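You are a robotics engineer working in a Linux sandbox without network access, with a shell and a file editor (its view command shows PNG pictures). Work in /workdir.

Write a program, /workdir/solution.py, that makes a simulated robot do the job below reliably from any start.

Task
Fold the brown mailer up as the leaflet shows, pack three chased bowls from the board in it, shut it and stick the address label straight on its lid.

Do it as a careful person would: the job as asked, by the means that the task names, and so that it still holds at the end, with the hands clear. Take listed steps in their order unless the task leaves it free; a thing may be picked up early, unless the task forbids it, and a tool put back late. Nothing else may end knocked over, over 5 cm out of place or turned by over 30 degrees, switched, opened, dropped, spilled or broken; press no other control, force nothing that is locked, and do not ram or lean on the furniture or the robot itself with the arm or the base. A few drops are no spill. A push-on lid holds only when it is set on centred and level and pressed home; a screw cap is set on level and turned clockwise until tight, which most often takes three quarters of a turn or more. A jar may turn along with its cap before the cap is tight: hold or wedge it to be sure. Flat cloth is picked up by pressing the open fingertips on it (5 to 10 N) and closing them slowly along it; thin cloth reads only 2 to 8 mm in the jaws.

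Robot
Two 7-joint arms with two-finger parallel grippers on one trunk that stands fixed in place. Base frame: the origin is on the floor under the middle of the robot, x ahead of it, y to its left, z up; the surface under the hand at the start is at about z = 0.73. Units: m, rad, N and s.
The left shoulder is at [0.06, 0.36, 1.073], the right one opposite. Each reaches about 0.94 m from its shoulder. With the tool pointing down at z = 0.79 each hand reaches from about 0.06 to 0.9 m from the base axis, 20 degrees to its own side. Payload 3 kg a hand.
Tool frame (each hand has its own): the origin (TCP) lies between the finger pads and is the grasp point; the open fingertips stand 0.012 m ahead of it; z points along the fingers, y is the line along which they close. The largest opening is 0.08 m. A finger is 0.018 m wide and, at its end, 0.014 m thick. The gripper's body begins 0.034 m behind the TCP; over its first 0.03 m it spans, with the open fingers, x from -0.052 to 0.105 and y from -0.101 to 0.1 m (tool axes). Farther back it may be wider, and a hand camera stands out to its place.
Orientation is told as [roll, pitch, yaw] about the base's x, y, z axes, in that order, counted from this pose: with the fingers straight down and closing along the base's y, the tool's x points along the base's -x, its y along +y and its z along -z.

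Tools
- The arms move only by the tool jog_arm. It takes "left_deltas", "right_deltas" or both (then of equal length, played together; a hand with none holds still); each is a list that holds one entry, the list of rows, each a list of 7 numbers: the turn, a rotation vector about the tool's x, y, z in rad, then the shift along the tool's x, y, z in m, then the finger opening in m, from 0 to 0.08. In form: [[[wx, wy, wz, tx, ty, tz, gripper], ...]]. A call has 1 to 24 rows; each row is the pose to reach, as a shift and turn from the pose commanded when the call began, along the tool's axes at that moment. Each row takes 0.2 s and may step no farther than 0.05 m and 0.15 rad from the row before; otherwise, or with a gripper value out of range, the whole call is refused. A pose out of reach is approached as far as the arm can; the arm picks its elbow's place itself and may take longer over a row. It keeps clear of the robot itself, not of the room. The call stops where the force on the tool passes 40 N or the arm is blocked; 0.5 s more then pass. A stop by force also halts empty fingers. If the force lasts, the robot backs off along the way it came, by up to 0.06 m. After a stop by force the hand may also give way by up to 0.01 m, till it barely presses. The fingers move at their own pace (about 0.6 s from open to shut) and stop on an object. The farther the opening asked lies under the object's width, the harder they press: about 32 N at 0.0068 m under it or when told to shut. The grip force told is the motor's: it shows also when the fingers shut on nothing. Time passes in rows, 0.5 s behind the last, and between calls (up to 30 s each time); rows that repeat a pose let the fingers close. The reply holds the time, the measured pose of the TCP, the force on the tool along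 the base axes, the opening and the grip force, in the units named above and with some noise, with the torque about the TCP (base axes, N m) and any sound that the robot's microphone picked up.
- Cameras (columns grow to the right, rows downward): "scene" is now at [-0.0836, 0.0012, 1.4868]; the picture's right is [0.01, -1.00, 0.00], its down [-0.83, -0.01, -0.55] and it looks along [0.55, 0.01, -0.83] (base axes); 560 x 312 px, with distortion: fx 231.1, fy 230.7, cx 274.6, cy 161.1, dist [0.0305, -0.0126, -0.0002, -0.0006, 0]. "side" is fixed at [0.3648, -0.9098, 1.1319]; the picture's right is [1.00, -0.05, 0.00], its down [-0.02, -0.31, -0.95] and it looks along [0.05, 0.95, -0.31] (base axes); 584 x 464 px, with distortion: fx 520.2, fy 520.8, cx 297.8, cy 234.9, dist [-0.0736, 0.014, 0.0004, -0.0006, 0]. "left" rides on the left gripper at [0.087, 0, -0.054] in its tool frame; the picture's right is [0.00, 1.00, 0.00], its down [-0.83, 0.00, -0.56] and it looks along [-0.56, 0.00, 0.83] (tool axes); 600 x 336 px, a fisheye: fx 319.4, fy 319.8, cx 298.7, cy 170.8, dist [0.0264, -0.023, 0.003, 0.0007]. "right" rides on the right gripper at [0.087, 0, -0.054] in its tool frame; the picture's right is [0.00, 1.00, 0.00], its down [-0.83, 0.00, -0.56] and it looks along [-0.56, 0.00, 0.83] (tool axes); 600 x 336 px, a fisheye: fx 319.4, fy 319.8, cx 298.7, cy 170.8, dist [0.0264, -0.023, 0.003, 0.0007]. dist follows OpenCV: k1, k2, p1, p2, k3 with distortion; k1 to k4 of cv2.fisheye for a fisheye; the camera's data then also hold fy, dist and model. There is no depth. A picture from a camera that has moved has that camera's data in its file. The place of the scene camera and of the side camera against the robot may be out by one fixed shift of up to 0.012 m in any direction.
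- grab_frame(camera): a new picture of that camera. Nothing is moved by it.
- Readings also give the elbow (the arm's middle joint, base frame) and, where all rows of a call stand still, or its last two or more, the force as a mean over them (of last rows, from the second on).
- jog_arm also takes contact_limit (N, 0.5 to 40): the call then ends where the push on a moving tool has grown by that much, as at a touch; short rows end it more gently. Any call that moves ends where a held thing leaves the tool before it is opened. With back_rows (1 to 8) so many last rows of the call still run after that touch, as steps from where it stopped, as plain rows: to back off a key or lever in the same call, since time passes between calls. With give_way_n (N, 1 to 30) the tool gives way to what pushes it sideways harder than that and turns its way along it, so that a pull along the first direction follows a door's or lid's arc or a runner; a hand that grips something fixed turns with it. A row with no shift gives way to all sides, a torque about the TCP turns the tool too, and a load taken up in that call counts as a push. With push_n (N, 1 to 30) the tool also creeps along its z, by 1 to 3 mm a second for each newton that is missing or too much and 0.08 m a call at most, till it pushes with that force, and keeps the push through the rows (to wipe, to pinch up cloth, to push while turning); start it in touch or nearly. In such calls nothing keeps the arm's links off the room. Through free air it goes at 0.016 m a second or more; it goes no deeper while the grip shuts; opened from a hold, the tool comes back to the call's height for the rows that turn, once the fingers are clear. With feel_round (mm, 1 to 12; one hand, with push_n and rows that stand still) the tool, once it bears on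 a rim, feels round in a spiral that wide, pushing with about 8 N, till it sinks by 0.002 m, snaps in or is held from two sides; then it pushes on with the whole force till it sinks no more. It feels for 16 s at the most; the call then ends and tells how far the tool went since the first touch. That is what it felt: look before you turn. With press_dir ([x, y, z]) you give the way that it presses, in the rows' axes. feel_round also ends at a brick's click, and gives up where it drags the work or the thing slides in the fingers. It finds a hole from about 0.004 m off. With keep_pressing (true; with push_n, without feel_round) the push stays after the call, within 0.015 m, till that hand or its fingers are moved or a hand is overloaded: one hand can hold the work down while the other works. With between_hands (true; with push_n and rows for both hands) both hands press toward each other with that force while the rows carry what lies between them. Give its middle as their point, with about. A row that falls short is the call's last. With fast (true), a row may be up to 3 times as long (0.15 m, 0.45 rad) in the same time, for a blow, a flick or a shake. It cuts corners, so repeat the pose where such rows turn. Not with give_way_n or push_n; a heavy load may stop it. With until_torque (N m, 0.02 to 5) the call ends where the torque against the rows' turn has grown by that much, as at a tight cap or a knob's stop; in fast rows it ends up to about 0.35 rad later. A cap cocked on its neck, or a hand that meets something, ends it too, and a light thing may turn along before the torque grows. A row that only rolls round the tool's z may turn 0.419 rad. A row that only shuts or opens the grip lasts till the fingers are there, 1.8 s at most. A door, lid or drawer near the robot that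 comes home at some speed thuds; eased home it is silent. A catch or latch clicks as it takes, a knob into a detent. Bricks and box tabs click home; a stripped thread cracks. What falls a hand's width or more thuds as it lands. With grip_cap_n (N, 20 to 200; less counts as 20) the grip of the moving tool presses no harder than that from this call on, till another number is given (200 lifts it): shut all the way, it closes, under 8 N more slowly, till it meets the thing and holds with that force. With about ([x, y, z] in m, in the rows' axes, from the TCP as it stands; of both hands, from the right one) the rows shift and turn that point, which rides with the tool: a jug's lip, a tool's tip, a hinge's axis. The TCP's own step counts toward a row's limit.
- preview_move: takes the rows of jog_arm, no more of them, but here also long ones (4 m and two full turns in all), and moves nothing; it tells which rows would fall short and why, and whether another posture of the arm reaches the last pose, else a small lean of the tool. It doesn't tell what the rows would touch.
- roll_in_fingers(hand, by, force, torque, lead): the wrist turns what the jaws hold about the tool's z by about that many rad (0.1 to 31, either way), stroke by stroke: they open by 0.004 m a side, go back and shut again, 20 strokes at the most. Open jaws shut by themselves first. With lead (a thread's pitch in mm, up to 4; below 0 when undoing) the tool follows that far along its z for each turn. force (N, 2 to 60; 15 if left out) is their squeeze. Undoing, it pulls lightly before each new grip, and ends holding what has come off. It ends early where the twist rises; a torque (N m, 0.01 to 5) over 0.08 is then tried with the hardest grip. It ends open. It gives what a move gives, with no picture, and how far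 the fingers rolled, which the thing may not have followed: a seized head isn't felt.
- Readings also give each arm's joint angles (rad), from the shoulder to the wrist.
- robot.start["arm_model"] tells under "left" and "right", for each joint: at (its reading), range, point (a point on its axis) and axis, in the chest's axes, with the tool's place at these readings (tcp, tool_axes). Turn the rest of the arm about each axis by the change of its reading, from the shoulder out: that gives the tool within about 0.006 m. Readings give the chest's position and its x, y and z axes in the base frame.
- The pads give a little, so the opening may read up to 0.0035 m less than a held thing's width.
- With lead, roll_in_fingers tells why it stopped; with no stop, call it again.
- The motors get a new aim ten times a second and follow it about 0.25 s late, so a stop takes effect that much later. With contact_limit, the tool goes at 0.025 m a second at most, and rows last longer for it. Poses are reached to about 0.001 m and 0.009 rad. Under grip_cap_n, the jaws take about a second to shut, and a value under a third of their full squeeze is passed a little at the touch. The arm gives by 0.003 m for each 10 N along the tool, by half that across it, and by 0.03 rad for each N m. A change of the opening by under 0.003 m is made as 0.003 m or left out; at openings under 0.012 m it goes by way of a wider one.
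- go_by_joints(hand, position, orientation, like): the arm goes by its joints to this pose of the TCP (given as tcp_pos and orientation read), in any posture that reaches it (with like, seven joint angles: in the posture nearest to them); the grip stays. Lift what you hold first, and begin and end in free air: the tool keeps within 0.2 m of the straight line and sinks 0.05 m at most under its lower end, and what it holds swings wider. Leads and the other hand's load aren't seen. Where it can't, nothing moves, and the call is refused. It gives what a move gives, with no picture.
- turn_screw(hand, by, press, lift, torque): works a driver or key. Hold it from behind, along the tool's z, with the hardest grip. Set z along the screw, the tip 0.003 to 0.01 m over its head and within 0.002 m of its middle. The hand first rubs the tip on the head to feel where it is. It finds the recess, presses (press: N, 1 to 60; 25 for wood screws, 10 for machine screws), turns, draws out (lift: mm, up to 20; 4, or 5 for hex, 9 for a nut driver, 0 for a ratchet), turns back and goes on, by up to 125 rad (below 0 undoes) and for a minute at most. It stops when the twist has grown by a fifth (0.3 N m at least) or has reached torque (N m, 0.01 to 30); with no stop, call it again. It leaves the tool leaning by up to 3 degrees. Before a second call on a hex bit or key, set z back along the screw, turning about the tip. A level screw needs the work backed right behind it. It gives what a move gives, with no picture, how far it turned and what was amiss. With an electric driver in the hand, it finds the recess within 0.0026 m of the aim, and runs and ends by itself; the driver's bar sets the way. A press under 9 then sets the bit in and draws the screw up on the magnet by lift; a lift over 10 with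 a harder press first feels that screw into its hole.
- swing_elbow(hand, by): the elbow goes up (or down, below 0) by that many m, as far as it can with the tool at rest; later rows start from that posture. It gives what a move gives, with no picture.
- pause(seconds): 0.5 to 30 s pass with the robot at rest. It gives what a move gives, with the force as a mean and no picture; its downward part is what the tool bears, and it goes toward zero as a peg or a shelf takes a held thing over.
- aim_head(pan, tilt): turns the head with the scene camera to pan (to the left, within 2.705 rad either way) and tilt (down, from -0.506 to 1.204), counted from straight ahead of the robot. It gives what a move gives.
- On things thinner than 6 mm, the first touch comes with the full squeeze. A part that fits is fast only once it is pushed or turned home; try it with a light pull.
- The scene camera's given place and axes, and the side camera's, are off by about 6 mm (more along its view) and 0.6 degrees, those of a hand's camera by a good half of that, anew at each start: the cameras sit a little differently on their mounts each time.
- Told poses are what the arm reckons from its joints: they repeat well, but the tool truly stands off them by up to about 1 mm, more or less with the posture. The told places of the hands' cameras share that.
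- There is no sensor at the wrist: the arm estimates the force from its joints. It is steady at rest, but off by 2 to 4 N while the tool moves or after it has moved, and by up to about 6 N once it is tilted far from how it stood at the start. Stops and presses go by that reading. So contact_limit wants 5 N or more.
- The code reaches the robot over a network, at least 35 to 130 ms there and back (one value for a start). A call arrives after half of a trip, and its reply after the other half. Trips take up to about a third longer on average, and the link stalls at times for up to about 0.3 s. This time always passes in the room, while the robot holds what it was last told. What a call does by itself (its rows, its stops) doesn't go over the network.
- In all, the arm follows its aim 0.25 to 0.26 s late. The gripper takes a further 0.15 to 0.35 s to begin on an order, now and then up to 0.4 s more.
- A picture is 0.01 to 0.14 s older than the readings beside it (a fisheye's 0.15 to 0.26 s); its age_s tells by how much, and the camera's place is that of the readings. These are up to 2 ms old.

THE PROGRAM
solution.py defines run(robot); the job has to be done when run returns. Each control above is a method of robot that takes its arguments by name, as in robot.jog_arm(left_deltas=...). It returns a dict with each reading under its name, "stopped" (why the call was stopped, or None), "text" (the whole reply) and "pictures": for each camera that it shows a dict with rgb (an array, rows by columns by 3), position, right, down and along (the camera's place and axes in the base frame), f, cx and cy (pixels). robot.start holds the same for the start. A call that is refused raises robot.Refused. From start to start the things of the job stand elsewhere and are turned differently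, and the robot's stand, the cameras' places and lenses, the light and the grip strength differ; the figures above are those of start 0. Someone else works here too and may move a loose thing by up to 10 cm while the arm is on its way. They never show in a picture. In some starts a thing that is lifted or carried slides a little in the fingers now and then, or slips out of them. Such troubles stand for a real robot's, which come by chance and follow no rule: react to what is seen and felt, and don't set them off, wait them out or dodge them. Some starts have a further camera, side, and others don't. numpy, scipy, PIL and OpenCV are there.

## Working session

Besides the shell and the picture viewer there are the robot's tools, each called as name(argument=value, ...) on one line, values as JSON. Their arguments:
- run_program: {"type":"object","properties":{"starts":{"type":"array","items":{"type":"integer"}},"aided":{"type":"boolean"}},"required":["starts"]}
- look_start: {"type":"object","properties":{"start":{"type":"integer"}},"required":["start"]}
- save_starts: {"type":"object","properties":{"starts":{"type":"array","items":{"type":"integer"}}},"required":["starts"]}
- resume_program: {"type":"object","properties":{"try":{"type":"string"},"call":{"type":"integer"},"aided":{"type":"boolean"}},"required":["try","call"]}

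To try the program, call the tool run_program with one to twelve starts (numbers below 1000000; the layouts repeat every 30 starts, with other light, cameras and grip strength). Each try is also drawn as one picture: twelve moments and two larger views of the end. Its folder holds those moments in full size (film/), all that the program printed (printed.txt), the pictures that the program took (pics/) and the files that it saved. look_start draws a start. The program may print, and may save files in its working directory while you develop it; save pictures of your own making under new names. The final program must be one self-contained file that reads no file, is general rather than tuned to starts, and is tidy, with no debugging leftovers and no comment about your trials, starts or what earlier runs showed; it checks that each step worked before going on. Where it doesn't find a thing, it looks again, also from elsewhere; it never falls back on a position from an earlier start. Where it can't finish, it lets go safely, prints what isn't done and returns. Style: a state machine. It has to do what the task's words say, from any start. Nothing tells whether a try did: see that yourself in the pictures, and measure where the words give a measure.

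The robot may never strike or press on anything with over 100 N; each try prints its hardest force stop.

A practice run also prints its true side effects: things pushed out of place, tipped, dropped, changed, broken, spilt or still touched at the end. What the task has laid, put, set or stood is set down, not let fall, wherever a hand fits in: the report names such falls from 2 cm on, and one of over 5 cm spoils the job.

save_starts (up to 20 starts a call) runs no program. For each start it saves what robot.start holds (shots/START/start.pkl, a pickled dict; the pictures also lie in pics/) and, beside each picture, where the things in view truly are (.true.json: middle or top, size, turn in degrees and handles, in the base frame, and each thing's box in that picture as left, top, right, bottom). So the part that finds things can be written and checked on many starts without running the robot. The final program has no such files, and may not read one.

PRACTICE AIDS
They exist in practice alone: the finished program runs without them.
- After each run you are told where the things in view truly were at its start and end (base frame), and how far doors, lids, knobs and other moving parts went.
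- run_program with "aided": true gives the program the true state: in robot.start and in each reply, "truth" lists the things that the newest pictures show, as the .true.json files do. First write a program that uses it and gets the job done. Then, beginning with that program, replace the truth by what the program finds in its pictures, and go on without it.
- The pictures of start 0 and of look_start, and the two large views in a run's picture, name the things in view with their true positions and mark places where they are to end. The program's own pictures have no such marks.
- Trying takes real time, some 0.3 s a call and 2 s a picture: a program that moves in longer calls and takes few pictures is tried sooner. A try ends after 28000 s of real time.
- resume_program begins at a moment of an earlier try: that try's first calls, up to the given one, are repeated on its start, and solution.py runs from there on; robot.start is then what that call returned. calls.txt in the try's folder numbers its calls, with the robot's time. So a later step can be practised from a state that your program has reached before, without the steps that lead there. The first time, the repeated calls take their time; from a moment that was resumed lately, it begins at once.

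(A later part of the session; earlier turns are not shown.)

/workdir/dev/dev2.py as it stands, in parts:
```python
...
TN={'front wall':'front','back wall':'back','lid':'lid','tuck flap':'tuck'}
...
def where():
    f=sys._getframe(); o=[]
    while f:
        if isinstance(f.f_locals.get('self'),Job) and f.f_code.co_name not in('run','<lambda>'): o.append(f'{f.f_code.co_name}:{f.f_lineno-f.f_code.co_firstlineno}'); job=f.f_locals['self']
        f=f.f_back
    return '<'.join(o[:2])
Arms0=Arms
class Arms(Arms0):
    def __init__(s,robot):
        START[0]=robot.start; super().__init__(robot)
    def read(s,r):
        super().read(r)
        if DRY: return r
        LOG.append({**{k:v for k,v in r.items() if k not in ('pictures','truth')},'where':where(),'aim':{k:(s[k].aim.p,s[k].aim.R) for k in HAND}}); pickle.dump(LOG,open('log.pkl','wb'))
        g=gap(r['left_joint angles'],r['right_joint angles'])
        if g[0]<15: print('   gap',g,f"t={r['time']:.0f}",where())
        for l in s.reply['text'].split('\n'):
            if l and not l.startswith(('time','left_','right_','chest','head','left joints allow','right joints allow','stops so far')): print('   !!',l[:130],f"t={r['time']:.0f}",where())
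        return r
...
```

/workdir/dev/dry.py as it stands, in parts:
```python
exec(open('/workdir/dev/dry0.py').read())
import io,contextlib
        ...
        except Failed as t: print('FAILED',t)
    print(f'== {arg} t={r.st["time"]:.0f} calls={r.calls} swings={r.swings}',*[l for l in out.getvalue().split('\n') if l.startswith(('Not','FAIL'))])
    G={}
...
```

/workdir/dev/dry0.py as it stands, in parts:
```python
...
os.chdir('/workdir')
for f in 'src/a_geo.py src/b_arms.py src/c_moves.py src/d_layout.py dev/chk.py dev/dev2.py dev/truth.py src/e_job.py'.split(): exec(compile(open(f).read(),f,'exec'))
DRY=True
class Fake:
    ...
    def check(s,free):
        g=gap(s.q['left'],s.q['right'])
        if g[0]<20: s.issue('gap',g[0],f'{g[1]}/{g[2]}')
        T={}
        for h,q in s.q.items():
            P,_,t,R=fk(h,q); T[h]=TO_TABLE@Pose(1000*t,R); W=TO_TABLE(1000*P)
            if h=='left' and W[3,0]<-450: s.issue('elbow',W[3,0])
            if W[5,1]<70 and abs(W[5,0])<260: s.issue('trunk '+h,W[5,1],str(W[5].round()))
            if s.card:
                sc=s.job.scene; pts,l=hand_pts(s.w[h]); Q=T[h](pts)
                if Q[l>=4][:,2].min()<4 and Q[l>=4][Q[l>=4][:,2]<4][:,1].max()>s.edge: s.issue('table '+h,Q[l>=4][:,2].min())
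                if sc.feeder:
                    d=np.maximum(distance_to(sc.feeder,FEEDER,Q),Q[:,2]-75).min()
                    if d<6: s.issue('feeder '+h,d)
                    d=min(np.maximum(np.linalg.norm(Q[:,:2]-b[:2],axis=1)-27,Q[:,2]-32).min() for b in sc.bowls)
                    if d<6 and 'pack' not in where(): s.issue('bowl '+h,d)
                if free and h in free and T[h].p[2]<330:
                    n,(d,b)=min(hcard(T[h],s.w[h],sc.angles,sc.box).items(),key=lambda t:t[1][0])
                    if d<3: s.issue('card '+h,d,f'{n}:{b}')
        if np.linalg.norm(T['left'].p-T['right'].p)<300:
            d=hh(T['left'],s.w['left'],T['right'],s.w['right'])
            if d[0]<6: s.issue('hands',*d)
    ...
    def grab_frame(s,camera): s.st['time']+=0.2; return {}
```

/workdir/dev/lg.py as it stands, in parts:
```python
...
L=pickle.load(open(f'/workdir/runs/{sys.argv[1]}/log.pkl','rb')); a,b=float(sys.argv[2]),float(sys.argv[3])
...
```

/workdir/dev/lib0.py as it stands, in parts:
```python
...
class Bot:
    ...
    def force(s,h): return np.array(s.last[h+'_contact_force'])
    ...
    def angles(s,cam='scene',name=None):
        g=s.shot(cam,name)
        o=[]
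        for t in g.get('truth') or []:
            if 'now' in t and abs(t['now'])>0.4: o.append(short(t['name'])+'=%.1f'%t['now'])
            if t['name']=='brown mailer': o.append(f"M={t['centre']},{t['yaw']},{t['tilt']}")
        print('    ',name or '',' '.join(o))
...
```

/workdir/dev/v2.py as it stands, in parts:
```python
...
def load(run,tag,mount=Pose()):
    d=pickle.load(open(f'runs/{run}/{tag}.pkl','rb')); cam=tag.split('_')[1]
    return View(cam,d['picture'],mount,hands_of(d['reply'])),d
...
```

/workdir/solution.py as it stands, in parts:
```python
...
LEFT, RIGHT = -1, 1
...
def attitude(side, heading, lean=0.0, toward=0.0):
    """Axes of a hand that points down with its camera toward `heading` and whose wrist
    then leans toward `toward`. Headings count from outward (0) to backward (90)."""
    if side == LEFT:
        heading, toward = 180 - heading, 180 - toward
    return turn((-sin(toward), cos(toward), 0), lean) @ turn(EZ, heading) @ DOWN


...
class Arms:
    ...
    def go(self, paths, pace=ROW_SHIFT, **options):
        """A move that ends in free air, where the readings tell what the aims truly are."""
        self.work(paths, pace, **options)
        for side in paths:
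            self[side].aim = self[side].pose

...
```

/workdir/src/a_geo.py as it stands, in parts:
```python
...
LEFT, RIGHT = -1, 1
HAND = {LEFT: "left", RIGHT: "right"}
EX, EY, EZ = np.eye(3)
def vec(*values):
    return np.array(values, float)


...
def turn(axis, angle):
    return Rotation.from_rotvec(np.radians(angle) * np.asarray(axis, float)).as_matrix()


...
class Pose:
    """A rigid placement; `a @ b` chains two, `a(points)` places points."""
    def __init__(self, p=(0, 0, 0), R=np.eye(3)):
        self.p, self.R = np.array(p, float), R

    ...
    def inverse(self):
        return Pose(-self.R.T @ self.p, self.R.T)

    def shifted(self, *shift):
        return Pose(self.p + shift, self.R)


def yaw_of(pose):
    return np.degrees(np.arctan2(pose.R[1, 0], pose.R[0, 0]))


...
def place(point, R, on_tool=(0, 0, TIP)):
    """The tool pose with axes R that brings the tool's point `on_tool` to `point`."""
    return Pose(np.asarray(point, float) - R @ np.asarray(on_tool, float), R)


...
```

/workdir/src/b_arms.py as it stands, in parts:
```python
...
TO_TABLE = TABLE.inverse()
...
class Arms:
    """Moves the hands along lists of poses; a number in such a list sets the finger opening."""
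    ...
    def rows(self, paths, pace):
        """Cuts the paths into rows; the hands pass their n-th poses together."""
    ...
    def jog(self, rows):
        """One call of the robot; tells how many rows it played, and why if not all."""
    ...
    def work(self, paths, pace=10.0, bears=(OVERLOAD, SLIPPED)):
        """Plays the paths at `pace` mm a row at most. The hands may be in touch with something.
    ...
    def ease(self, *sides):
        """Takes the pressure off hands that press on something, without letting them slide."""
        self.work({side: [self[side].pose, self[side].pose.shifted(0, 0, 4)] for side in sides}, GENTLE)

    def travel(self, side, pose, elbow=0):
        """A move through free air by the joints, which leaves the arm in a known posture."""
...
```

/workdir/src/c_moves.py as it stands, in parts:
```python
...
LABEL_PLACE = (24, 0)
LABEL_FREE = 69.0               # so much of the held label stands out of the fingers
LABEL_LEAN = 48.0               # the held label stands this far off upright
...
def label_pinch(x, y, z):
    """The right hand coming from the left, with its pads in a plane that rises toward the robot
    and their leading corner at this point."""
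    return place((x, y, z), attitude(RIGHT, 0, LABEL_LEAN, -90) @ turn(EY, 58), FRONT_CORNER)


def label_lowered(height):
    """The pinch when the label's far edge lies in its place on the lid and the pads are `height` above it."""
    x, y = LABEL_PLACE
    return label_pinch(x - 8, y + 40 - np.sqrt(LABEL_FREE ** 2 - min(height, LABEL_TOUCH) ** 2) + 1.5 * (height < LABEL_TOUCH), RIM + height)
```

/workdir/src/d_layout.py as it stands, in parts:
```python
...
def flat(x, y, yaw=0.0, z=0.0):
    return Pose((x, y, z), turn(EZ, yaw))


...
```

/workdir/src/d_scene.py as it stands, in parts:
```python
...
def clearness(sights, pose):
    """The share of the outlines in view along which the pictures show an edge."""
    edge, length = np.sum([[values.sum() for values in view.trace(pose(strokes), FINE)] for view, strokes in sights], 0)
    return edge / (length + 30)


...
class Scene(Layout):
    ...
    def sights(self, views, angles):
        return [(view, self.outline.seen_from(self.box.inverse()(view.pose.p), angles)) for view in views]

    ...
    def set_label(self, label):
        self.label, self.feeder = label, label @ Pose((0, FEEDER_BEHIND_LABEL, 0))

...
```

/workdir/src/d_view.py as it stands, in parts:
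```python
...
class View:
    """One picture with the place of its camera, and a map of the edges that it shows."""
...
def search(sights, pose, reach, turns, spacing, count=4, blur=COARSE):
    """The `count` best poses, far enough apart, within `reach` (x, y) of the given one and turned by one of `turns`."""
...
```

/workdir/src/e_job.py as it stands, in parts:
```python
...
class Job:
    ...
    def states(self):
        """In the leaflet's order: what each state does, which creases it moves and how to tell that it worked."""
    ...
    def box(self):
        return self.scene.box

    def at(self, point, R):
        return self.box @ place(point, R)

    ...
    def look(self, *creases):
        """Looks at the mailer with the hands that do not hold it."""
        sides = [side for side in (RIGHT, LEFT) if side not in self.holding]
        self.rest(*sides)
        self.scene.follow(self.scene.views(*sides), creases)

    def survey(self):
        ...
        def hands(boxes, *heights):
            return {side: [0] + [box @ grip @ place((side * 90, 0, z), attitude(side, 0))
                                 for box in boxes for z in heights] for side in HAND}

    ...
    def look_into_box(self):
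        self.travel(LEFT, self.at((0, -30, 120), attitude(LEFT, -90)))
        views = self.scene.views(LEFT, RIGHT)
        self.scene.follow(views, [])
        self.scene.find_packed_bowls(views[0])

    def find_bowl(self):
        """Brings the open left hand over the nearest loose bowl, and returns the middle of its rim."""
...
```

```bash
cd /workdir; python3 - <<'EOF'
s=open('src/c_moves.py').read()
s=s.replace("LABEL_FREE = 69.0 ","LABEL_FREE = 70.0 ")
s=s.replace('''def label_lowered(''','''HELD_LABEL = label_pinch(0, 0, 0).inverse() @ Pose(R=turn(EX, LABEL_LEAN - 93)) @ Pose((8, LABEL_FREE - 40, 0))


def label_lowered(''')
open('src/c_moves.py','w').write(s)
s=open('dev/dev2.py').read()
s=s.replace("START[0]=robot.start; super().__init__(robot)","START[0]=robot.start; s.reply=robot.start; super().__init__(robot)").replace("        super().read(r)\n","        super().read(r); s.reply=r\n")
s=s.replace("not in('run','<lambda>')","not in('run','<lambda>','carry_out')")
s=s.replace("; pickle.dump(LOG,open('log.pkl','wb'))","; pickle.dump(LOG[-1],open('log.pkl','ab'))")
open('dev/dev2.py','w').write(s)
s=open('dev/dry0.py').read()
s=s.replace("src/d_layout.py dev/chk.py dev/dev2.py dev/truth.py","src/d_layout.py src/d_view.py src/d_scene.py dev/chk.py dev/dev2.py dev/dryscene.py").replace("for b in sc.bowls)","for b in sc.loose+[vec(0,0,0)])")
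open('dev/dry0.py','w').write(s)
EOF
cat dev/lg.py
cat > dev/dryscene.py <<'EOF'
def tpose(t):
    p=TO_TABLE(1000*np.array(t['centre'])); return flat(p[0],p[1],t['yaw']+90,p[2])
class Scene(Scene):
    def views(s,*sides): return [None]*len(sides)
    def find_blank(s,tilt):
        s.T={t['name']:t for t in s.arms.robot.start['truth']}; s.box=tpose(s.T['brown mailer']); s.box.p[2]=0
    def take_stock(s,*a):
        s.edge=s.arms.robot.edge; s.set_label(tpose(s.T['address label']))
        s.loose=[tpose(t).p+(0,0,11) for t in s.arms.robot.start['truth'] if 'bowl' in t['name']]; s.board=tpose(s.T['board'])
    def follow(s,*a): s.arms.clicks+=0
    def find_loose_bowls(s,v): pass
    def find_packed_bowls(s,v): s.packed=[0]*(3-len(s.loose))
    def find_label(s,v,near,reach): return near@Pose((24,0,0)) if reach==72 else near
_read=Arms.read
def read(s,r):
    s.clicks+='roll_side' in where(); return _read(s,r)
Arms.read=read
EOF
cat > dev/shadow.py <<'EOF'

# ---- dev: vision with the truth beside it
def tpose(t):
    p=TO_TABLE(1000*np.array(t['centre'])); return flat(p[0],p[1],t['yaw']+90,p[2])
def err(a,b):
    d=b.inverse()@a; return f'{d.p[0]:.0f},{d.p[1]:.0f},{yaw_of(d):.0f}'
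def abbr(k): return ''.join(w[0] for w in k.split()).upper()
class Scene(Scene):
    n=0; truth={}; bowls=[]
    def view(s,c):
        g=s.arms.robot.grab_frame(camera=c); s.n+=1
        for t in g.get('truth') or []: s.truth[t['name']]=(s.arms.reply['time'],t)
        s.bowls=[tpose(t).p for t in g.get('truth') or [] if 'bowl' in t['name']] or s.bowls
        pickle.dump({'picture':g['pictures'][c],'truth':g.get('truth'),'reply':{k:v for k,v in s.arms.reply.items() if k not in('pictures','truth')},'expected':(s.box.p,s.box.R,dict(s.angles)),'mount':(s.mounts[c].p,s.mounts[c].R),'redness':s.card_redness,'where':where()},open(f'p{s.n:02d}_{c}.pkl','wb'))
        return View(c,g['pictures'][c],s.mounts[c],s.arms.hands.values())
    def fresh(s,name):
        t,x=s.truth.get(name,(-9,None)); return x if t==s.arms.reply['time'] else None
    def take_stock(s,*a):
        try: super().take_stock(*a)
        finally: print('   stock',f'M={s.box.p[:2]} y{yaw_of(s.box):.0f} edge',s.edge and round(s.edge),*[f'{n[-6:]} e{err(p,tpose(s.truth[n][1]))}' for n,p in (('brown mailer',s.box),('board',s.board),('address label',s.label)) if p and n in s.truth],*[s.mounts[c].p for c in HAND.values()])
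    def follow(s,views,creases):
        old=s.box; super().follow(views,creases); names=[n for c in creases for n in (c[:1] if isinstance(c,tuple) else (c,))]
        T={TN[k[13:]]:s.fresh(k)['now'] for k in s.truth if k.startswith('brown mailer ') and s.fresh(k) and 'now' in s.fresh(k)}; M=s.fresh('brown mailer')
        print(f'   <{s.n} t{s.arms.reply["time"]:.0f}> M={s.box.p[0]:.0f},{s.box.p[1]:.0f},{yaw_of(s.box):.0f} d={err(s.box,old)}',f'e={err(s.box,tpose(M))}' if M else '',f'q{clearness(s.sights(views,s.angles),s.box):.1f}',
              *[f'{abbr(k)}={s.angles[k]:.0f}'+(f'({T[k]:.0f})' if k in T else '') for k in s.angles if k in names or abs(T.get(k,s.angles[k])-s.angles[k])>6])
    def find_loose_bowls(s,v):
        super().find_loose_bowls(v); print(f'   <{s.n}> loose',*[f'{b[0]:.0f},{b[1]:.0f}'+(f'(e{min(np.linalg.norm((b-t)[:2]) for t in s.bowls):.0f})' if s.bowls else '') for b in s.loose])
    def find_packed_bowls(s,v):
        super().find_packed_bowls(v); print('   packed',*[f'{b[0]:.0f},{b[1]:.0f}' for b in s.packed])
    def find_label(s,views,near,reach):
        p=super().find_label(views,near,reach); t=s.fresh('address label')
        print(f'   <{s.n}> label',p and err(p,near),p and t and f"e={p.p-tpose(t).p} y{yaw_of(p)-yaw_of(tpose(t)):.0f} t{t['tilt']}"); return p
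EOF
cat > dev/mk3 <<'EOF'
#!/bin/bash
cd /workdir; cat src/a_geo.py src/b_arms.py src/c_moves.py src/d_layout.py src/d_view.py src/d_scene.py dev/dev2.py dev/shadow.py src/e_job.py $(for f in "$@"; do echo dev/$f; done) > solution.py; python3 -c "import ast;ast.parse(open('solution.py').read())"
EOF
cat > dev/final <<'EOF'
#!/bin/bash
cd /workdir; cat src/a_geo.py src/b_arms.py src/c_moves.py src/d_layout.py src/d_view.py src/d_scene.py src/e_job.py > solution.py; python3 -c "import ast;ast.parse(open('solution.py').read())"
EOF
chmod +x dev/mk3 dev/final; sed -i "s/l.startswith(('Not','FAIL'))/l.startswith(('Not','FAIL','Trouble'))/" dev/dry.py; time python3 dev/dry.py 19:416.5 card
```

```text
import sys,pickle,numpy as np
np.set_printoptions(precision=1,suppress=True,linewidth=220)
L=pickle.load(open(f'/workdir/runs/{sys.argv[1]}/log.pkl','rb')); a,b=float(sys.argv[2]),float(sys.argv[3])
H=sys.argv[4] if len(sys.argv)>4 else 'lr'
T=lambda p:np.array([-p[1],p[0],p[2]])
for i,r in enumerate(L):
    if a<=r['time']<=b:
        o=[]
        for h,k in (('left',-1),('right',1)):
            if h[0] in H:
                p=T(np.array(r[h+'_tcp_pos'])*1000)-(0,0,730)
                o.append(f"{h[0]} {p} F{np.round(T(r[h+'_contact_force']))} w{1000*r[h+'_gripper_width']:.0f}"+(f" q{np.round(r[h+'_joint angles'],2).tolist()}" if 'q' in H else ''))
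        print(f"{r['time']:.0f}",*o,r['where'])
== 19:416.5 t=773 calls=256 swings=102
  limit left: 0 j6 @lift_front:10 
  card right: -7 right wing:body @lift_back:8 
  card left: -14 tuck:body @find_bowl:17<pack_bowl:9 
real	0m18.042s
user	0m18.091s
sys	0m0.052s
```

```bash
cd /workdir; python3 - <<'EOF'
s=open('src/e_job.py').read()
s=s.replace('''        self.scene.find_packed_bowls(views[0])
''','''        self.scene.find_packed_bowls(views[0])
        self.go({LEFT: [self.at((-260, -40, 150), attitude(LEFT, -90))]})
''')
open('src/e_job.py','w').write(s)
s=open('dev/lg.py').read()
s=s.replace("L=pickle.load(open(f'/workdir/runs/{sys.argv[1]}/log.pkl','rb')); ","f=open(f'/workdir/runs/{sys.argv[1]}/log.pkl','rb'); L=[]\nwhile f.peek(1): L.append(pickle.load(f))\n")
open('dev/lg.py','w').write(s)
EOF
cat > dev/upto.py <<'EOF'
def run(robot):
    job=Job(robot); S=job.states()[:UPTO]; job.states=lambda:S; job.run()
EOF
dev/mk3 upto.py; echo "UPTO=2" >> solution.py
```

```text
(no output)
```

run_program(starts=[0,21,7,12], aided=true)

```text
start 0: the program ran to its end; ended at 161 s after 90 calls; force stops 10, the hardest at 59 N; side effects: none; picture: runs/067_start0/film.png
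truly, at the start (base frame, m): brown mailer middle [0.393, 0.005, 0.731], turned -53.0 degrees; chased bowl middle [0.536, 0.386, 0.751], turned -75.0 degrees; brown mailer inside top [0.396, 0.008, 0.733], turned -53.0 degrees; chased bowl middle [0.444, 0.362, 0.751], turned -75.0 degrees; chased bowl middle [0.353, 0.338, 0.751], turned -75.0 degrees; address label middle [0.427, -0.37, 0.805], turned -116.0 degrees; board middle [0.444, 0.362, 0.735], turned -75.0 degrees; leaflet middle [0.825, 0.06, 0.863], turned -78.0 degrees; brown mailer right inner wall middle [0.507, -0.146, 0.731], turned to 0.0 degrees (shut 90.0, open 0.0); brown mailer right back ear middle [0.536, -0.045, 0.731], turned to 0.0 degrees (shut 90.0, open 0.0); brown mailer right wall top middle [0.489, -0.122, 0.731], turned to 0.0 degrees (shut 90.0, open 0.0); brown mailer right lid wing middle [0.597, 0.019, 0.731], turned to 0.0 degrees (shut 90.0, open 0.0); brown mailer left lid wing middle [0.463, 0.197, 0.731], turned to 0.0 degrees (shut 90.0, open 0.0); brown mailer right outer wall middle [0.471, -0.098, 0.731], turned to -0.0 degrees (shut 90.0, open 0.0); brown mailer left back ear middle [0.385, 0.157, 0.731], turned to 0.0 degrees (shut 90.0, open 0.0); brown mailer left inner wall middle [0.279, 0.157, 0.731], turned to 0.0 degrees (shut 90.0, open 0.0)
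truly, at the end (base frame, m): brown mailer middle [0.305, -0.001, 0.732], turned -88.0 degrees; chased bowl middle [0.536, 0.386, 0.751], turned -75.0 degrees; brown mailer inside top [0.309, 0.0, 0.733], turned -88.0 degrees; chased bowl middle [0.444, 0.362, 0.751], turned -75.0 degrees; chased bowl middle [0.353, 0.338, 0.751], turned -75.0 degrees; address label middle [0.427, -0.37, 0.805], turned -116.0 degrees; brown mailer right wall top middle [0.311, -0.16, 0.732], turned to -0.0 degrees (shut 90.0, open 0.0); brown mailer right inner wall middle [0.312, -0.19, 0.732], turned to -0.0 degrees (shut 90.0, open 0.0); brown mailer left wall top middle [0.299, 0.159, 0.732], turned to 0.0 degrees (shut 90.0, open 0.0); brown mailer right outer wall middle [0.31, -0.131, 0.732], turned to 0.1 degrees (shut 90.0, open 0.0); brown mailer left outer wall middle [0.3, 0.129, 0.732], turned to 0.1 degrees (shut 90.0, open 0.0); brown mailer left inner wall middle [0.298, 0.188, 0.732], turned to -0.0 degrees (shut 90.0, open 0.0); brown mailer left back ear middle [0.385, 0.128, 0.732], turned to 0.1 degrees (shut 90.0, open 0.0); brown mailer right back ear middle [0.394, -0.123, 0.732], turned to 0.1 degrees (shut 90.0, open 0.0); brown mailer right front ear middle [0.226, -0.129, 0.732], turned to 0.0 degrees (shut 90.0, open 0.0); brown mailer left front ear middle [0.216, 0.122, 0.732], turned to 0.0 degrees (shut 90.0, open 0.0)
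truly, parts that move: brown mailer right inner wall turns from 90 (shut) to 0 (open) degrees: 0 at the start, 0 to 0 on the way, -0 at the end; brown mailer right back ear turns from 90 (shut) to 0 (open) degrees: 0 at the start, 0 to 0.1 on the way, 0.1 at the end; brown mailer right wall top turns from 90 (shut) to 0 (open) degrees: 0 at the start, 0 to 0 on the way, -0 at the end; brown mailer right lid wing turns from 90 (shut) to 0 (open) degrees: 0 at the start, 0 to 0 on the way, 0 at the end; brown mailer left lid wing turns from 90 (shut) to 0 (open) degrees: 0 at the start, 0 to 0 on the way, 0 at the end; brown mailer right outer wall turns from 90 (shut) to 0 (open) degrees: -0 at the start, -0 to 0.1 on the way, 0.1 at the end; brown mailer left back ear turns from 90 (shut) to 0 (open) degrees: 0 at the start, 0 to 0.1 on the way, 0.1 at the end; brown mailer left inner wall turns from 90 (shut) to 0 (open) degrees: 0 at the start, 0 to 0 on the way, -0 at the end
:10<bring_to_edge:7
   !! stopped in row 2 (right hand): the force on the tool passed its limit at 59 N (the readings are from after the stop); the commande t=62 slide:11<bring_to_edge:7
   !! stopped in row 3 (left hand): the force on the tool passed its limit at 40 N (the readings are from after the stop); the commanded t=62 slide:11<bring_to_edge:7
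   !! stopped in row 6 (left hand): the force on the tool passed its limit at 40 N (the readings are from after the stop); the commanded t=64 slide:11<bring_to_edge:7
   !! stopped in row 6 (left hand): the force on the tool passed its limit at 53 N (the readings are from after the stop); the commanded t=66 slide:11<bring_to_edge:7
Trouble: stopped in row 6 (left hand): the force on the tool passed its limit at 53 N (the readings are from after the stop); the commanded pose is now the measured one
   <13 t78> M=3,327,7 d=2,15,-0 e=1,-0,0 q1.6 F=1 LFE=-1(0) RFE=0(0)
lift the front wall, attempt 2
   !! stopped in row 2 (right hand): the force on the tool passed its limit at 56 N (the readings are from after the stop); the commande t=85 slide:11<bring_to_edge:7
   !! stopped in row 4 (right hand): the force on the tool passed its limit at 51 N (the readings are from after the stop); the commande t=86 slide:11<bring_to_edge:7
   !! stopped in row 6 (left hand): the force on the tool passed its limit at 54 N (the readings are from after the stop); the commanded t=88 slide:11<bring_to_edge:7
   !! stopped in row 3 (right hand): the force on the tool passed its limit at 40 N (the readings are from after the stop); the commande t=89 slide:11<bring_to_edge:7
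Trouble: stopped in row 3 (right hand): the force on the tool passed its limit at 40 N (the readings are from after the stop); the commanded pose is now the measured one
   <15 t100> M=3,343,6 d=2,16,-1 e=1,0,-0 q1.6 F=1 LFE=0(0) RFE=0(0)
lift the front wall, attempt 3
   !! stopped in row 3 (left hand): the force on the tool passed its limit at 54 N (the readings are from after the stop); the commanded t=107 slide:11<bring_to_edge:7
   <17 t118> M=1,305,2 d=1,9,2 e=0,-0,0 q1.5
   !! left hand out of reach, approached as far as the arm can: row 6 (row 6: the arm would meet the robot's body; short by 0.006 m and  t=137 lift_front:8
Trouble: out of reach, approached as far as the arm can: row 6 (row 6: the arm would meet the robot's body; short by 0.006 m and 0.0 rad)
   <19 t157> M=1,305,2 d=0,0,0 e=0,-0,0 q1.6 F=1 LFE=-1(0) RFE=0(0)
Not done: lift the front wall

start 21: the program ran to its end; ended at 173 s after 95 calls; force stops 2, the hardest at 42 N; side effects: none; picture: runs/067_start21/film.png
truly, at the start (base frame, m): brown mailer middle [0.616, 0.13, 0.731], turned -79.0 degrees; chased bowl middle [0.662, 0.46, 0.751], turned -77.0 degrees; brown mailer inside top [0.62, 0.131, 0.733], turned -79.0 degrees; chased bowl middle [0.755, 0.482, 0.751], turned -77.0 degrees; chased bowl middle [0.847, 0.503, 0.751], turned -77.0 degrees; address label middle [0.7, -0.219, 0.805], turned -83.0 degrees; brown mailer right outer wall middle [0.641, 0.003, 0.731], turned to -0.0 degrees (shut 90.0, open 0.0); brown mailer right wall top middle [0.647, -0.026, 0.731], turned to 0.0 degrees (shut 90.0, open 0.0); brown mailer right inner wall middle [0.653, -0.055, 0.731], turned to 0.0 degrees (shut 90.0, open 0.0); brown mailer right back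 ear middle [0.723, 0.024, 0.731], turned to 0.0 degrees (shut 90.0, open 0.0); brown mailer left inner wall middle [0.579, 0.316, 0.731], turned to 0.0 degrees (shut 90.0, open 0.0); brown mailer right front ear middle [0.558, -0.009, 0.731], turned to -0.0 degrees (shut 90.0, open 0.0); brown mailer left wall top middle [0.585, 0.287, 0.731], turned to 0.0 degrees (shut 90.0, open 0.0); brown mailer left front ear middle [0.509, 0.237, 0.731], turned to -0.0 degrees (shut 90.0, open 0.0); brown mailer back wall middle [0.7, 0.147, 0.731], turned to -0.0 degrees (shut 90.0, open 0.0); brown mailer right lid wing middle [0.806, 0.055, 0.731], turned to 0.0 degrees (shut 90.0, open 0.0)
truly, at the end (base frame, m): brown mailer middle [0.607, 0.056, 0.732], turned -94.0 degrees; chased bowl middle [0.662, 0.46, 0.751], turned -77.0 degrees; brown mailer inside top [0.611, 0.056, 0.733], turned -94.0 degrees; chased bowl middle [0.755, 0.482, 0.751], turned -77.0 degrees; chased bowl middle [0.847, 0.503, 0.751], turned -77.0 degrees; address label middle [0.7, -0.219, 0.805], turned -83.0 degrees; brown mailer right front ear middle [0.532, -0.064, 0.756], turned to -11.1 degrees (shut 90.0, open 0.0); brown mailer left front ear middle [0.551, 0.186, 0.756], turned to -11.1 degrees (shut 90.0, open 0.0); brown mailer right wall top middle [0.596, -0.103, 0.732], turned to 0.0 degrees (shut 90.0, open 0.0); brown mailer right inner wall middle [0.593, -0.133, 0.732], turned to 0.0 degrees (shut 90.0, open 0.0); brown mailer front wall middle [0.547, 0.06, 0.758], turned to 85.8 degrees (shut 90.0, open 0.0); brown mailer right outer wall middle [0.598, -0.074, 0.732], turned to -0.0 degrees (shut 90.0, open 0.0); brown mailer left wall top middle [0.619, 0.215, 0.732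], turned to 0.0 degrees (shut 90.0, open 0.0); brown mailer left outer wall middle [0.617, 0.186, 0.732], turned to -0.0 degrees (shut 90.0, open 0.0); brown mailer left inner wall middle [0.621, 0.245, 0.732], turned to -0.0 degrees (shut 90.0, open 0.0); brown mailer right back ear middle [0.682, -0.076, 0.732], turned to 0.0 degrees (shut 90.0, open 0.0)
truly, parts that move: brown mailer right outer wall turns from 90 (shut) to 0 (open) degrees: -0 at the start, -0 to 0.4 on the way, -0 at the end; brown mailer right wall top turns from 90 (shut) to 0 (open) degrees: 0 at the start, 0 to 0 on the way, 0 at the end; brown mailer right inner wall turns from 90 (shut) to 0 (open) degrees: 0 at the start, 0 to 0 on the way, 0 at the end; brown mailer right back ear turns from 90 (shut) to 0 (open) degrees: 0 at the start, 0 to 0 on the way, 0 at the end; brown mailer left inner wall turns from 90 (shut) to 0 (open) degrees: 0 at the start, 0 to 0 on the way, -0 at the end; brown mailer right front ear turns from 90 (shut) to 0 (open) degrees: -0 at the start, -29.9 to -0 on the way, -11.1 at the end; brown mailer left wall top turns from 90 (shut) to 0 (open) degrees: 0 at the start, 0 to 0 on the way, 0 at the end; brown mailer left front ear turns from 90 (shut) to 0 (open) degrees: -0 at the start, -29.9 to -0 on the way, -11.1 at the end
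find the things, attempt 1
   stock M=[-129.1  616.2] y11 edge 494 mailer e1,0,-0  label e3,-3,-1 [ 0.1  1.5 -1.1] [ 2.9 -2.4 -1.1]
   <9 t35> M=-128,616,11 d=1,-0,-0 e=2,0,-0 q1.5
lift the front wall, attempt 1
   <11 t50> M=-60,586,4 d=-7,11,4 e=2,0,0 q1.5
   <13 t66> M=-54,580,1 d=-1,3,1 e=2,1,-1 q1.5
   !! stopped in row 18 (right hand): the force on the tool passed its limit at 40 N (the readings are from after the stop); the command t=86 lift_front:10
   !! stopped in row 4 (right hand): the force on the tool passed its limit at 42 N (the readings are from after the stop); the commande t=91 lift_front:11
   <15 t112> M=-53,635,-7 d=2,56,-8 e=2,1,-1 q1.3 F=54(55) LFE=1(0) RFE=0(0)
lift the front wall, attempt 2
   <17 t129> M=-54,585,-2 d=-2,10,-2 e=2,1,-1 q1.5
   <19 t173> M=-54,608,-5 d=-1,23,-3 e=2,1,-1 q1.4 F=87(86) LFE=-12(-11) RFE=-11(-11)

start 7: the program ran to its end; ended at 193 s after 106 calls; force stops 1, the hardest at 40 N; side effects: none; picture: runs/067_start7/film.png
truly, at the start (base frame, m): brown mailer middle [0.562, 0.033, 0.731], turned -54.0 degrees; chased bowl middle [0.448, 0.391, 0.751], turned -89.0 degrees; brown mailer inside top [0.565, 0.035, 0.733], turned -54.0 degrees; chased bowl middle [0.543, 0.392, 0.751], turned -89.0 degrees; chased bowl middle [0.638, 0.394, 0.751], turned -89.0 degrees; address label middle [0.481, -0.311, 0.805], turned -82.0 degrees; brown mailer right inner wall middle [0.673, -0.12, 0.731], turned to 0.0 degrees (shut 90.0, open 0.0); brown mailer right wall top middle [0.656, -0.097, 0.731], turned to 0.0 degrees (shut 90.0, open 0.0); brown mailer right front ear middle [0.567, -0.119, 0.731], turned to -0.0 degrees (shut 90.0, open 0.0); brown mailer right outer wall middle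 [0.638, -0.073, 0.731], turned to -0.0 degrees (shut 90.0, open 0.0); label feeder middle [0.524, -0.305, 0.767], turned -82.0 degrees; brown mailer right back ear middle [0.704, -0.02, 0.731], turned to 0.0 degrees (shut 90.0, open 0.0); brown mailer front wall middle [0.493, -0.017, 0.731], turned to 0.0 degrees (shut 90.0, open 0.0); board middle [0.543, 0.392, 0.735], turned -89.0 degrees; brown mailer back wall middle [0.631, 0.083, 0.731], turned to -0.0 degrees (shut 90.0, open 0.0); brown mailer right lid wing middle [0.766, 0.043, 0.731], turned to 0.0 degrees (shut 90.0, open 0.0)
truly, at the end (base frame, m): brown mailer middle [0.47, 0.0, 0.732], turned -92.0 degrees; chased bowl middle [0.448, 0.391, 0.751], turned -89.0 degrees; brown mailer inside top [0.474, 0.0, 0.733], turned -92.0 degrees; chased bowl middle [0.543, 0.392, 0.751], turned -89.0 degrees; chased bowl middle [0.638, 0.394, 0.751], turned -89.0 degrees; address label middle [0.481, -0.311, 0.805], turned -82.0 degrees; brown mailer right front ear middle [0.398, -0.122, 0.757], turned to -19.3 degrees (shut 90.0, open 0.0); brown mailer left front ear middle [0.406, 0.126, 0.757], turned to -19.3 degrees (shut 90.0, open 0.0); brown mailer right wall top middle [0.465, -0.16, 0.731], turned to 0.0 degrees (shut 90.0, open 0.0); brown mailer right inner wall middle [0.464, -0.189, 0.732], turned to 0.0 degrees (shut 90.0, open 0.0); brown mailer right outer wall middle [0.466, -0.13, 0.732], turned to -0.0 degrees (shut 90.0, open 0.0); brown mailer front wall middle [0.411, 0.002, 0.758], turned to 89.5 degrees (shut 90.0, open 0.0); brown mailer left wall top middle [0.475, 0.16, 0.731], turned to 0.0 degrees (shut 90.0, open 0.0); brown mailer left outer wall middle [0.474, 0.13, 0.732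], turned to -0.0 degrees (shut 90.0, open 0.0); brown mailer left inner wall middle [0.476, 0.189, 0.732], turned to 0.0 degrees (shut 90.0, open 0.0); label feeder middle [0.524, -0.305, 0.767], turned -82.0 degrees
truly, parts that move: brown mailer right inner wall turns from 90 (shut) to 0 (open) degrees: 0 at the start, 0 to 0 on the way, 0 at the end; brown mailer right wall top turns from 90 (shut) to 0 (open) degrees: 0 at the start, 0 to 0 on the way, 0 at the end; brown mailer right front ear turns from 90 (shut) to 0 (open) degrees: -0 at the start, -44.9 to -0 on the way, -19.3 at the end; brown mailer right outer wall turns from 90 (shut) to 0 (open) degrees: -0 at the start, -0 to -0 on the way, -0 at the end; brown mailer right back ear turns from 90 (shut) to 0 (open) degrees: 0 at the start, 0 to 0 on the way, 0 at the end; brown mailer front wall turns from 90 (shut) to 0 (open) degrees: 0 at the start, 0 to 153.3 on the way, 89.5 at the end; brown mailer back wall turns from 90 (shut) to 0 (open) degrees: -0 at the start, -0 to 0.1 on the way, -0 at the end; brown mailer right lid wing turns from 90 (shut) to 0 (open) degrees: 0 at the start, 0 to 0 on the way, 0 at the end
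find the things, attempt 1
   stock M=[-33.  562.6] y36 edge 364 mailer e0,0,-0 board e-1,1,-0  label e1,2,-0 [ 2.6  2.3 -1.7] [-0.1  1.  -9.4]
   <9 t35> M=-33,563,36 d=0,0,0 e=1,1,-0 q1.5
lift the front wall, attempt 1
   <11 t56> M=3,465,9 d=3,20,9 e=-0,1,0 q1.4
   <13 t72> M=1,451,3 d=1,6,3 e=-0,1,-0 q1.4
   <15 t115> M=-1,477,-0 d=-1,25,-3 e=-0,1,-0 q1.1 F=46(86) LFE=-5(-11) RFE=-3(-11)
lift the front wall, attempt 2
   <17 t132> M=-1,469,-0 d=-1,24,-0 e=-1,2,-0 q1.1 F=46(68) RFE=-3(-10)
   !! stopped in row 6 (right hand): the force on the tool passed its limit at 40 N (the readings are from after the stop); the commande t=137 slide:10<bring_to_edge:7
   <19 t149> M=0,451,0 d=0,6,0 e=-1,2,0 q1.1 F=46(68) RFE=-3(-10)
   <21 t193> M=-0,472,-2 d=-0,21,-2 e=-0,2,0 q1.4 F=89(90) LFE=-20(-19) RFE=-20(-19)

start 12: the program ran to its end; ended at 235 s after 126 calls; force stops 3, the hardest at 40 N; side effects: none; picture: runs/067_start12/film.png
truly, at the start (base frame, m): brown mailer middle [0.571, 0.063, 0.731], turned -93.0 degrees; chased bowl middle [0.545, 0.366, 0.751], turned -65.0 degrees; brown mailer inside top [0.575, 0.063, 0.733], turned -93.0 degrees; chased bowl middle [0.717, 0.447, 0.751], turned -65.0 degrees; chased bowl middle [0.631, 0.407, 0.751], turned -65.0 degrees; address label middle [0.573, -0.291, 0.805], turned -74.0 degrees; label feeder middle [0.614, -0.28, 0.767], turned -74.0 degrees; brown mailer right back ear middle [0.648, -0.067, 0.731], turned to 0.0 degrees (shut 90.0, open 0.0); brown mailer right lid wing middle [0.736, -0.057, 0.731], turned to 0.0 degrees (shut 90.0, open 0.0); brown mailer right inner wall middle [0.561, -0.125, 0.731], turned to 0.0 degrees (shut 90.0, open 0.0); brown mailer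 right wall top middle [0.562, -0.096, 0.731], turned to 0.0 degrees (shut 90.0, open 0.0); brown mailer right outer wall middle [0.564, -0.066, 0.731], turned to -0.0 degrees (shut 90.0, open 0.0); brown mailer back wall middle [0.656, 0.059, 0.731], turned to -0.0 degrees (shut 90.0, open 0.0); brown mailer right front ear middle [0.48, -0.058, 0.731], turned to -0.0 degrees (shut 90.0, open 0.0); brown mailer lid middle [0.74, 0.055, 0.731], turned to -0.0 degrees (shut 90.0, open 0.0); board middle [0.631, 0.407, 0.735], turned -65.0 degrees
truly, at the end (base frame, m): brown mailer middle [0.56, -0.001, 0.732], turned -95.0 degrees; chased bowl middle [0.545, 0.366, 0.751], turned -65.0 degrees; brown mailer inside top [0.564, -0.001, 0.733], turned -95.0 degrees; chased bowl middle [0.717, 0.447, 0.751], turned -65.0 degrees; chased bowl middle [0.631, 0.407, 0.751], turned -65.0 degrees; address label middle [0.573, -0.291, 0.805], turned -74.0 degrees; brown mailer right front ear middle [0.475, -0.12, 0.751], turned to -0.0 degrees (shut 90.0, open 0.0); brown mailer left front ear middle [0.496, 0.131, 0.751], turned to 0.0 degrees (shut 90.0, open 0.0); brown mailer right wall top middle [0.547, -0.16, 0.732], turned to -0.0 degrees (shut 90.0, open 0.0); brown mailer front wall middle [0.485, 0.005, 0.752], turned to 51.0 degrees (shut 90.0, open 0.0); brown mailer right inner wall middle [0.545, -0.19, 0.732], turned to -0.0 degrees (shut 90.0, open 0.0); brown mailer right outer wall middle [0.549, -0.131, 0.732], turned to 0.0 degrees (shut 90.0, open 0.0); brown mailer left wall top middle [0.573, 0.158, 0.732], turned to 0.0 degrees (shut 90.0, open 0.0); brown mailer left outer wall middle [0.571, 0.129, 0.732], turned to 0.0 degrees (shut 90.0, open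 0.0); brown mailer left inner wall middle [0.576, 0.188, 0.732], turned to 0.0 degrees (shut 90.0, open 0.0); label feeder middle [0.614, -0.28, 0.767], turned -74.0 degrees
truly, parts that move: brown mailer right back ear turns from 90 (shut) to 0 (open) degrees: 0 at the start, 0 to 0 on the way, 0 at the end; brown mailer right lid wing turns from 90 (shut) to 0 (open) degrees: 0 at the start, 0 to 0 on the way, 0 at the end; brown mailer right inner wall turns from 90 (shut) to 0 (open) degrees: 0 at the start, 0 to 0 on the way, -0 at the end; brown mailer right wall top turns from 90 (shut) to 0 (open) degrees: 0 at the start, 0 to 0 on the way, -0 at the end; brown mailer right outer wall turns from 90 (shut) to 0 (open) degrees: -0 at the start, -0 to 0.4 on the way, 0 at the end; brown mailer back wall turns from 90 (shut) to 0 (open) degrees: -0 at the start, -0 to 1.5 on the way, -0 at the end; brown mailer right front ear turns from 90 (shut) to 0 (open) degrees: -0 at the start, -0 to -0 on the way, -0 at the end; brown mailer lid turns from 90 (shut) to 0 (open) degrees: -0 at the start, -0 to 0.1 on the way, -0 at the end
find the things, attempt 1
   stock M=[-63.8 569.8] y-3 edge 413 mailer e-1,-1,0 board e-1,-3,0  label e-1,-1,-1 [-1.4  0.5  0.4] [-1.2  0.3 -9.4]
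   <9 t35> M=-64,570,-3 d=-0,0,-0 e=-1,-1,-0 q1.5
lift the front wall, attempt 1
   <11 t52> M=-10,508,1 d=-6,14,1 e=-1,-0,0 q1.5
   <13 t68> M=-5,498,0 d=-1,3,0 e=-0,-0,0 q1.4
   !! stopped in row 6 (right hand): the force on the tool passed its limit at 40 N (the readings are from after the stop); the commande t=85 lift_front:10
   <15 t112> M=-7,504,-2 d=-2,6,-2 e=-1,-0,0 q1.4 F=-1(0) LFE=-1(0) RFE=0(0)
lift the front wall, attempt 2
   !! stopped in row 3 (right hand): the force on the tool passed its limit at 40 N (the readings are from after the stop); the commande t=136 lift_front:10
   <17 t159> M=-3,561,-7 d=2,57,-5 e=-0,-0,-0 q1.2 F=54(56) LFE=-2(0) RFE=-1(-0)
lift the front wall, attempt 3
   <19 t175> M=-6,506,-1 d=-2,13,-1 e=-1,0,-0 q1.3
   <21 t191> M=-5,499,-0 d=-0,4,-0 e=-1,-0,1 q1.3
   !! stopped in row 22 (right hand): the force on the tool passed its limit at 40 N (the readings are from after the stop); the command t=211 lift_front:10
   <23 t235> M=0,560,-5 d=5,61,-4 e=-1,0,0 q1.3 F=49(51) LFE=-1(0) RFE=-1(-0)
Not done: lift the front wall
```

```bash
cd /workdir; head -12 runs/067_start0/printed.txt | cut -c1-160; python3 dev/lg.py 067_start0 30 68; echo; python3 dev/lg.py 067_start12 72 104;  python3 dev/lg.py 067_start12 128 150
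```

```text
find the things, attempt 1
   stock M=[ -5. 393.] y37 edge 215 mailer e-0,0,0 board e-0,-4,0  label e1,0,-1 [-0.3  0.   0.2] [ 2.1 -1.9  0.2]
   <9 t35> M=-5,393,37 d=0,0,0 e=0,0,0 q1.6
lift the front wall, attempt 1
   <11 t54> M=3,311,7 d=3,16,7 e=1,0,0 q1.6
   !! stopped in row 5 (right hand): the force on the tool passed its limit at 40 N (the readings are from after the stop); the commande t=60 slide:10<bring_to_
   !! stopped in row 2 (right hand): the force on the tool passed its limit at 59 N (the readings are from after the stop); the commande t=62 slide:11<bring_to_
   !! stopped in row 3 (left hand): the force on the tool passed its limit at 40 N (the readings are from after the stop); the commanded t=62 slide:11<bring_to_
   !! stopped in row 6 (left hand): the force on the tool passed its limit at 40 N (the readings are from after the stop); the commanded t=64 slide:11<bring_to_
   !! stopped in row 6 (left hand): the force on the tool passed its limit at 53 N (the readings are from after the stop); the commanded t=66 slide:11<bring_to_
Trouble: stopped in row 6 (left hand): the force on the tool passed its limit at 53 N (the readings are from after the stop); the commanded pose is now the meas
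   <13 t78> M=3,327,7 d=2,15,-0 e=1,-0,0 q1.6 F=1 LFE=-1(0) RFE=0(0)
33 l [-158.1  333.7  246.7] F[-2.  0.  1.] w80 r [154.7 330.7 246.4] F[-0.  1.  0.] w80 rest:2<look:3
34 l [-165.1  339.   246.6] F[-1.  1.  0.] w80 r [155.1 330.9 246.4] F[-0.  1. -0.] w80 rest:2<look:3
35 l [-165.1  338.3  246.7] F[-1.  1. -0.] w80 r [154.9 330.9 246.4] F[ 0.  1. -0.] w80 look:4
39 l [-101.5  380.3   26.3] F[-1.  0.  1.] w0 r [ 67.4 437.8  26.4] F[-1. -0. -1.] w0 slide:9<bring_to_edge:7
40 l [-102.3  380.7   14.9] F[-2. -3. 14.] w0 r [ 68.7 437.7  14.9] F[ 3. -2. 10.] w0 slide:10<bring_to_edge:7
46 l [-86.7 345.6  15.1] F[-7.  1. 15.] w0 r [ 85.6 289.2  14.9] F[ 2.  5. 10.] w0 slide:11<bring_to_edge:7
47 l [-87.1 345.3  18.5] F[-2. -0. -0.] w0 r [ 85.4 288.9  18.6] F[ 0.  1. -1.] w0 slide:12<bring_to_edge:7
49 l [-85.6 344.6  71.4] F[-2.  0. -1.] w0 r [ 85.3 287.9  71.7] F[0. 0. 0.] w0 slide:14<bring_to_edge:7
51 l [-85.5 344.5  71.4] F[-0.  1. -0.] w0 r [159.9 335.7 247.4] F[0. 0. 1.] w0 rest:2<look:3
53 l [-160.7  334.9  246.9] F[-1.  2.  2.] w0 r [159.4 335.8 247.1] F[-2.  1. -1.] w0 rest:2<look:3
54 l [-160.4  335.   246.7] F[-1.  2.  2.] w0 r [159.6 335.8 247.1] F[-1.  1. -1.] w0 look:4<slide:15
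58 l [-88.2 324.4  25.3] F[-2. -1.  1.] w0 r [ 89.8 335.8  25.1] F[-1.  1. -1.] w0 slide:9<bring_to_edge:7
60 l [-89.4 324.9  15.6] F[-0.  0.  1.] w0 r [ 90.7 336.   15.2] F[-0.  1. -1.] w10 slide:10<bring_to_edge:7
61 l [-89.2 324.8  15. ] F[-3. -2. 12.] w0 r [ 89.5 336.5  15. ] F[ 4. -3. 12.] w0 slide:10<bring_to_edge:7
62 l [-89.2 325.   15.5] F[0. 1. 0.] w0 r [ 89.  337.7  15. ] F[ 4. -0.  9.] w0 slide:11<bring_to_edge:7
62 l [-89.4 327.   15.2] F[-2.  0.  0.] w9 r [ 89.9 336.8  15.1] F[-0. -2.  6.] w0 slide:11<bring_to_edge:7
64 l [-89.6 332.4  15.1] F[-3. -2.  4.] w0 r [ 90.  347.9  14.9] F[-1.  2.  0.] w0 slide:11<bring_to_edge:7
66 l [-89.  345.7  15.1] F[-1.  0.  1.] w0 r [ 89.  349.5  15.1] F[0. 2. 0.] w0 slide:11<bring_to_edge:7

73 l [-164.1  384.2  246.7] F[ 0. -2. -1.] w0 r [ 35.1 504.8  88.8] F[ 1. -2.  1.] w0 pin:2<lift_front:6
74 l [-164.2  384.1  246.8] F[ 0. -2. -1.] w0 r [ 34.6 505.8  25.4] F[-0.  0.  2.] w50 pin:3<lift_front:6
76 l [-164.1  383.8  246.9] F[ 0. -2. -1.] w0 r [ 34.5 506.   17.5] F[ 5. -5. 22.] w50 pin:4<lift_front:6
77 l [-97.8 376.5 157.8] F[0. 0. 1.] w0 r [ 34.5 506.1  17.5] F[ 5. -5. 22.] w50 lift_front:7
80 l [-31.7 368.7  68.8] F[1. 1. 1.] w0 r [ 34.5 506.1  17.5] F[ 6. -5. 23.] w50 lift_front:7
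82 l [-33.  368.6  -0.3] F[ 0. -1.  1.] w0 r [ 34.4 506.1  17.5] F[ 5. -5. 22.] w50 lift_front:8
83 l [-32.9 379.   -1.2] F[-1. -5.  1.] w0 r [ 33.8 507.   17.6] F[ 3. -2. 20.] w50 lift_front:9
85 l [-32.2 380.9  13.6] F[ 0. -3. -3.] w0 r [ 33.6 509.1  19.1] F[ 1. -3.  7.] w50 lift_front:10
86 l [-32.9 381.6  13.7] F[-0. -2. -1.] w0 r [ 33.4 508.8  17.6] F[ 2. -1. 24.] w50 lift_front:10
92 l [-35.3 453.1  40.2] F[-1.  0. -0.] w0 r [ 33.4 508.8  17.6] F[ 1. -0. 24.] w50 lift_front:10
94 l [-35.3 453.2  40.1] F[-0.  0.  0.] w0 r [ 33.3 507.9  19.9] F[-0. -2. -0.] w50 lift_front:11
96 l [-35.3 453.2  40.1] F[-1.  0.  0.] w0 r [104.1 554.6  99.5] F[-0. -2. -1.] w50 lift_front:12
98 l [-34.2 462.5  20. ] F[0. 0. 0.] w0 r [104.3 555.1  99.6] F[ 0. -2.  0.] w50 lift_front:13
101 l [-34.1 462.6  20.1] F[-0.  0.  0.] w0 r [104.3 555.1  99.6] F[ 0. -2.  0.] w50 lift_front:14
129 l [-38.9 386.9  -1. ] F[-0. -5.  0.] w0 r [ 32.2 512.2  17.6] F[ 3. -4. 19.] w50 lift_front:9
134 l [-39.  451.3  48. ] F[-2. -4.  1.] w0 r [ 31.8 514.2  17.6] F[-1.  4. 16.] w50 lift_front:10
136 l [-37.9 454.7  43.6] F[-0. -0. -1.] w0 r [ 31.9 514.2  18.1] F[ 1. -0.  1.] w50 lift_front:10
137 l [-37.8 454.3  43.8] F[-1. -1. -0.] w0 r [ 31.8 514.4  17.6] F[ 0.  1. 20.] w50 lift_front:10
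138 l [-37.3 459.3  40.5] F[-1. -1.  1.] w0 r [ 31.8 514.4  17.6] F[-1.  2. 20.] w50 lift_front:10
140 l [-38.  460.1  40.2] F[-0.  1. -0.] w0 r [ 31.9 514.9  21.5] F[ 1. -1. -1.] w50 lift_front:11
142 l [-38.1 460.1  40.1] F[-1.  0. -0.] w0 r [103.3 560.5 100.9] F[-1. -2. -1.] w50 lift_front:12
144 l [-35.4 469.2  21.3] F[ 1.  0. -0.] w0 r [103.2 560.3 100.6] F[-0. -2. -0.] w50 lift_front:13
147 l [-35.6 469.   21.2] F[ 1.  0. -0.] w0 r [103.2 560.3 100.6] F[-0. -2. -0.] w50 lift_front:14
```

```bash
cd /workdir; cat > dev/x1.py <<'EOF'
def run(robot):
    job=Job(robot); job.survey(); A=job.arms; A.read=lambda r:Arms0.read(A,r); B=job.box; B=flat(B.p[0],B.p[1],yaw_of(B))
    def drag(name,R,op,over,x=40,pace=3):
        low=min((R@np.array([u,v,0]))[2] for u in(-9,9) for v in (-op/2-14,op/2+14)); z=3.3-low-over
        P=lambda y,h=0:B@place((x,y,z+h),R); Q=lambda h:B@place((-70,100,1.5+h),attitude(LEFT,0))
        job.travel(RIGHT,P(10,70)); job.travel(LEFT,Q(70).shifted(-70,0,0)); job.go({RIGHT:[op,P(10,14)],LEFT:[0,Q(14).shifted(-70,0,0)]},20)
        job.work({LEFT:[Q(0).shifted(-70,0,0).shifted(0,0,0)]},3); stops=[]; F=[]
        for k in range(6):
            a,b=(10,-25) if k%2==0 else (-25,10)
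            for path in ([P(a)],[P(b)]):
                n,t=A.jog(A.rows({RIGHT:path},pace))
                if t: stops.append(f"{k}{'sd'[path[0].p[1]!=P(a).p[1]]}{t[t.find('(')+1]}"+re.search(r'at (\d+)',t)[1])
            F.append(round(A[RIGHT].force[2]))
        A.ease(LEFT,RIGHT); job.go({RIGHT:[P(10,60)],LEFT:[Q(60).shifted(-70,0,0)]}); print(name,'over',over,'F',F,'stops',stops,flush=True)
    for over in (2,4,7):
        drag('lean17',attitude(RIGHT,90,17,90),50,over)
        drag('flat',attitude(RIGHT,0),0,over)
        job.look(); B=job.box
EOF
dev/mk3 x1.py
```

```text
(no output)
```

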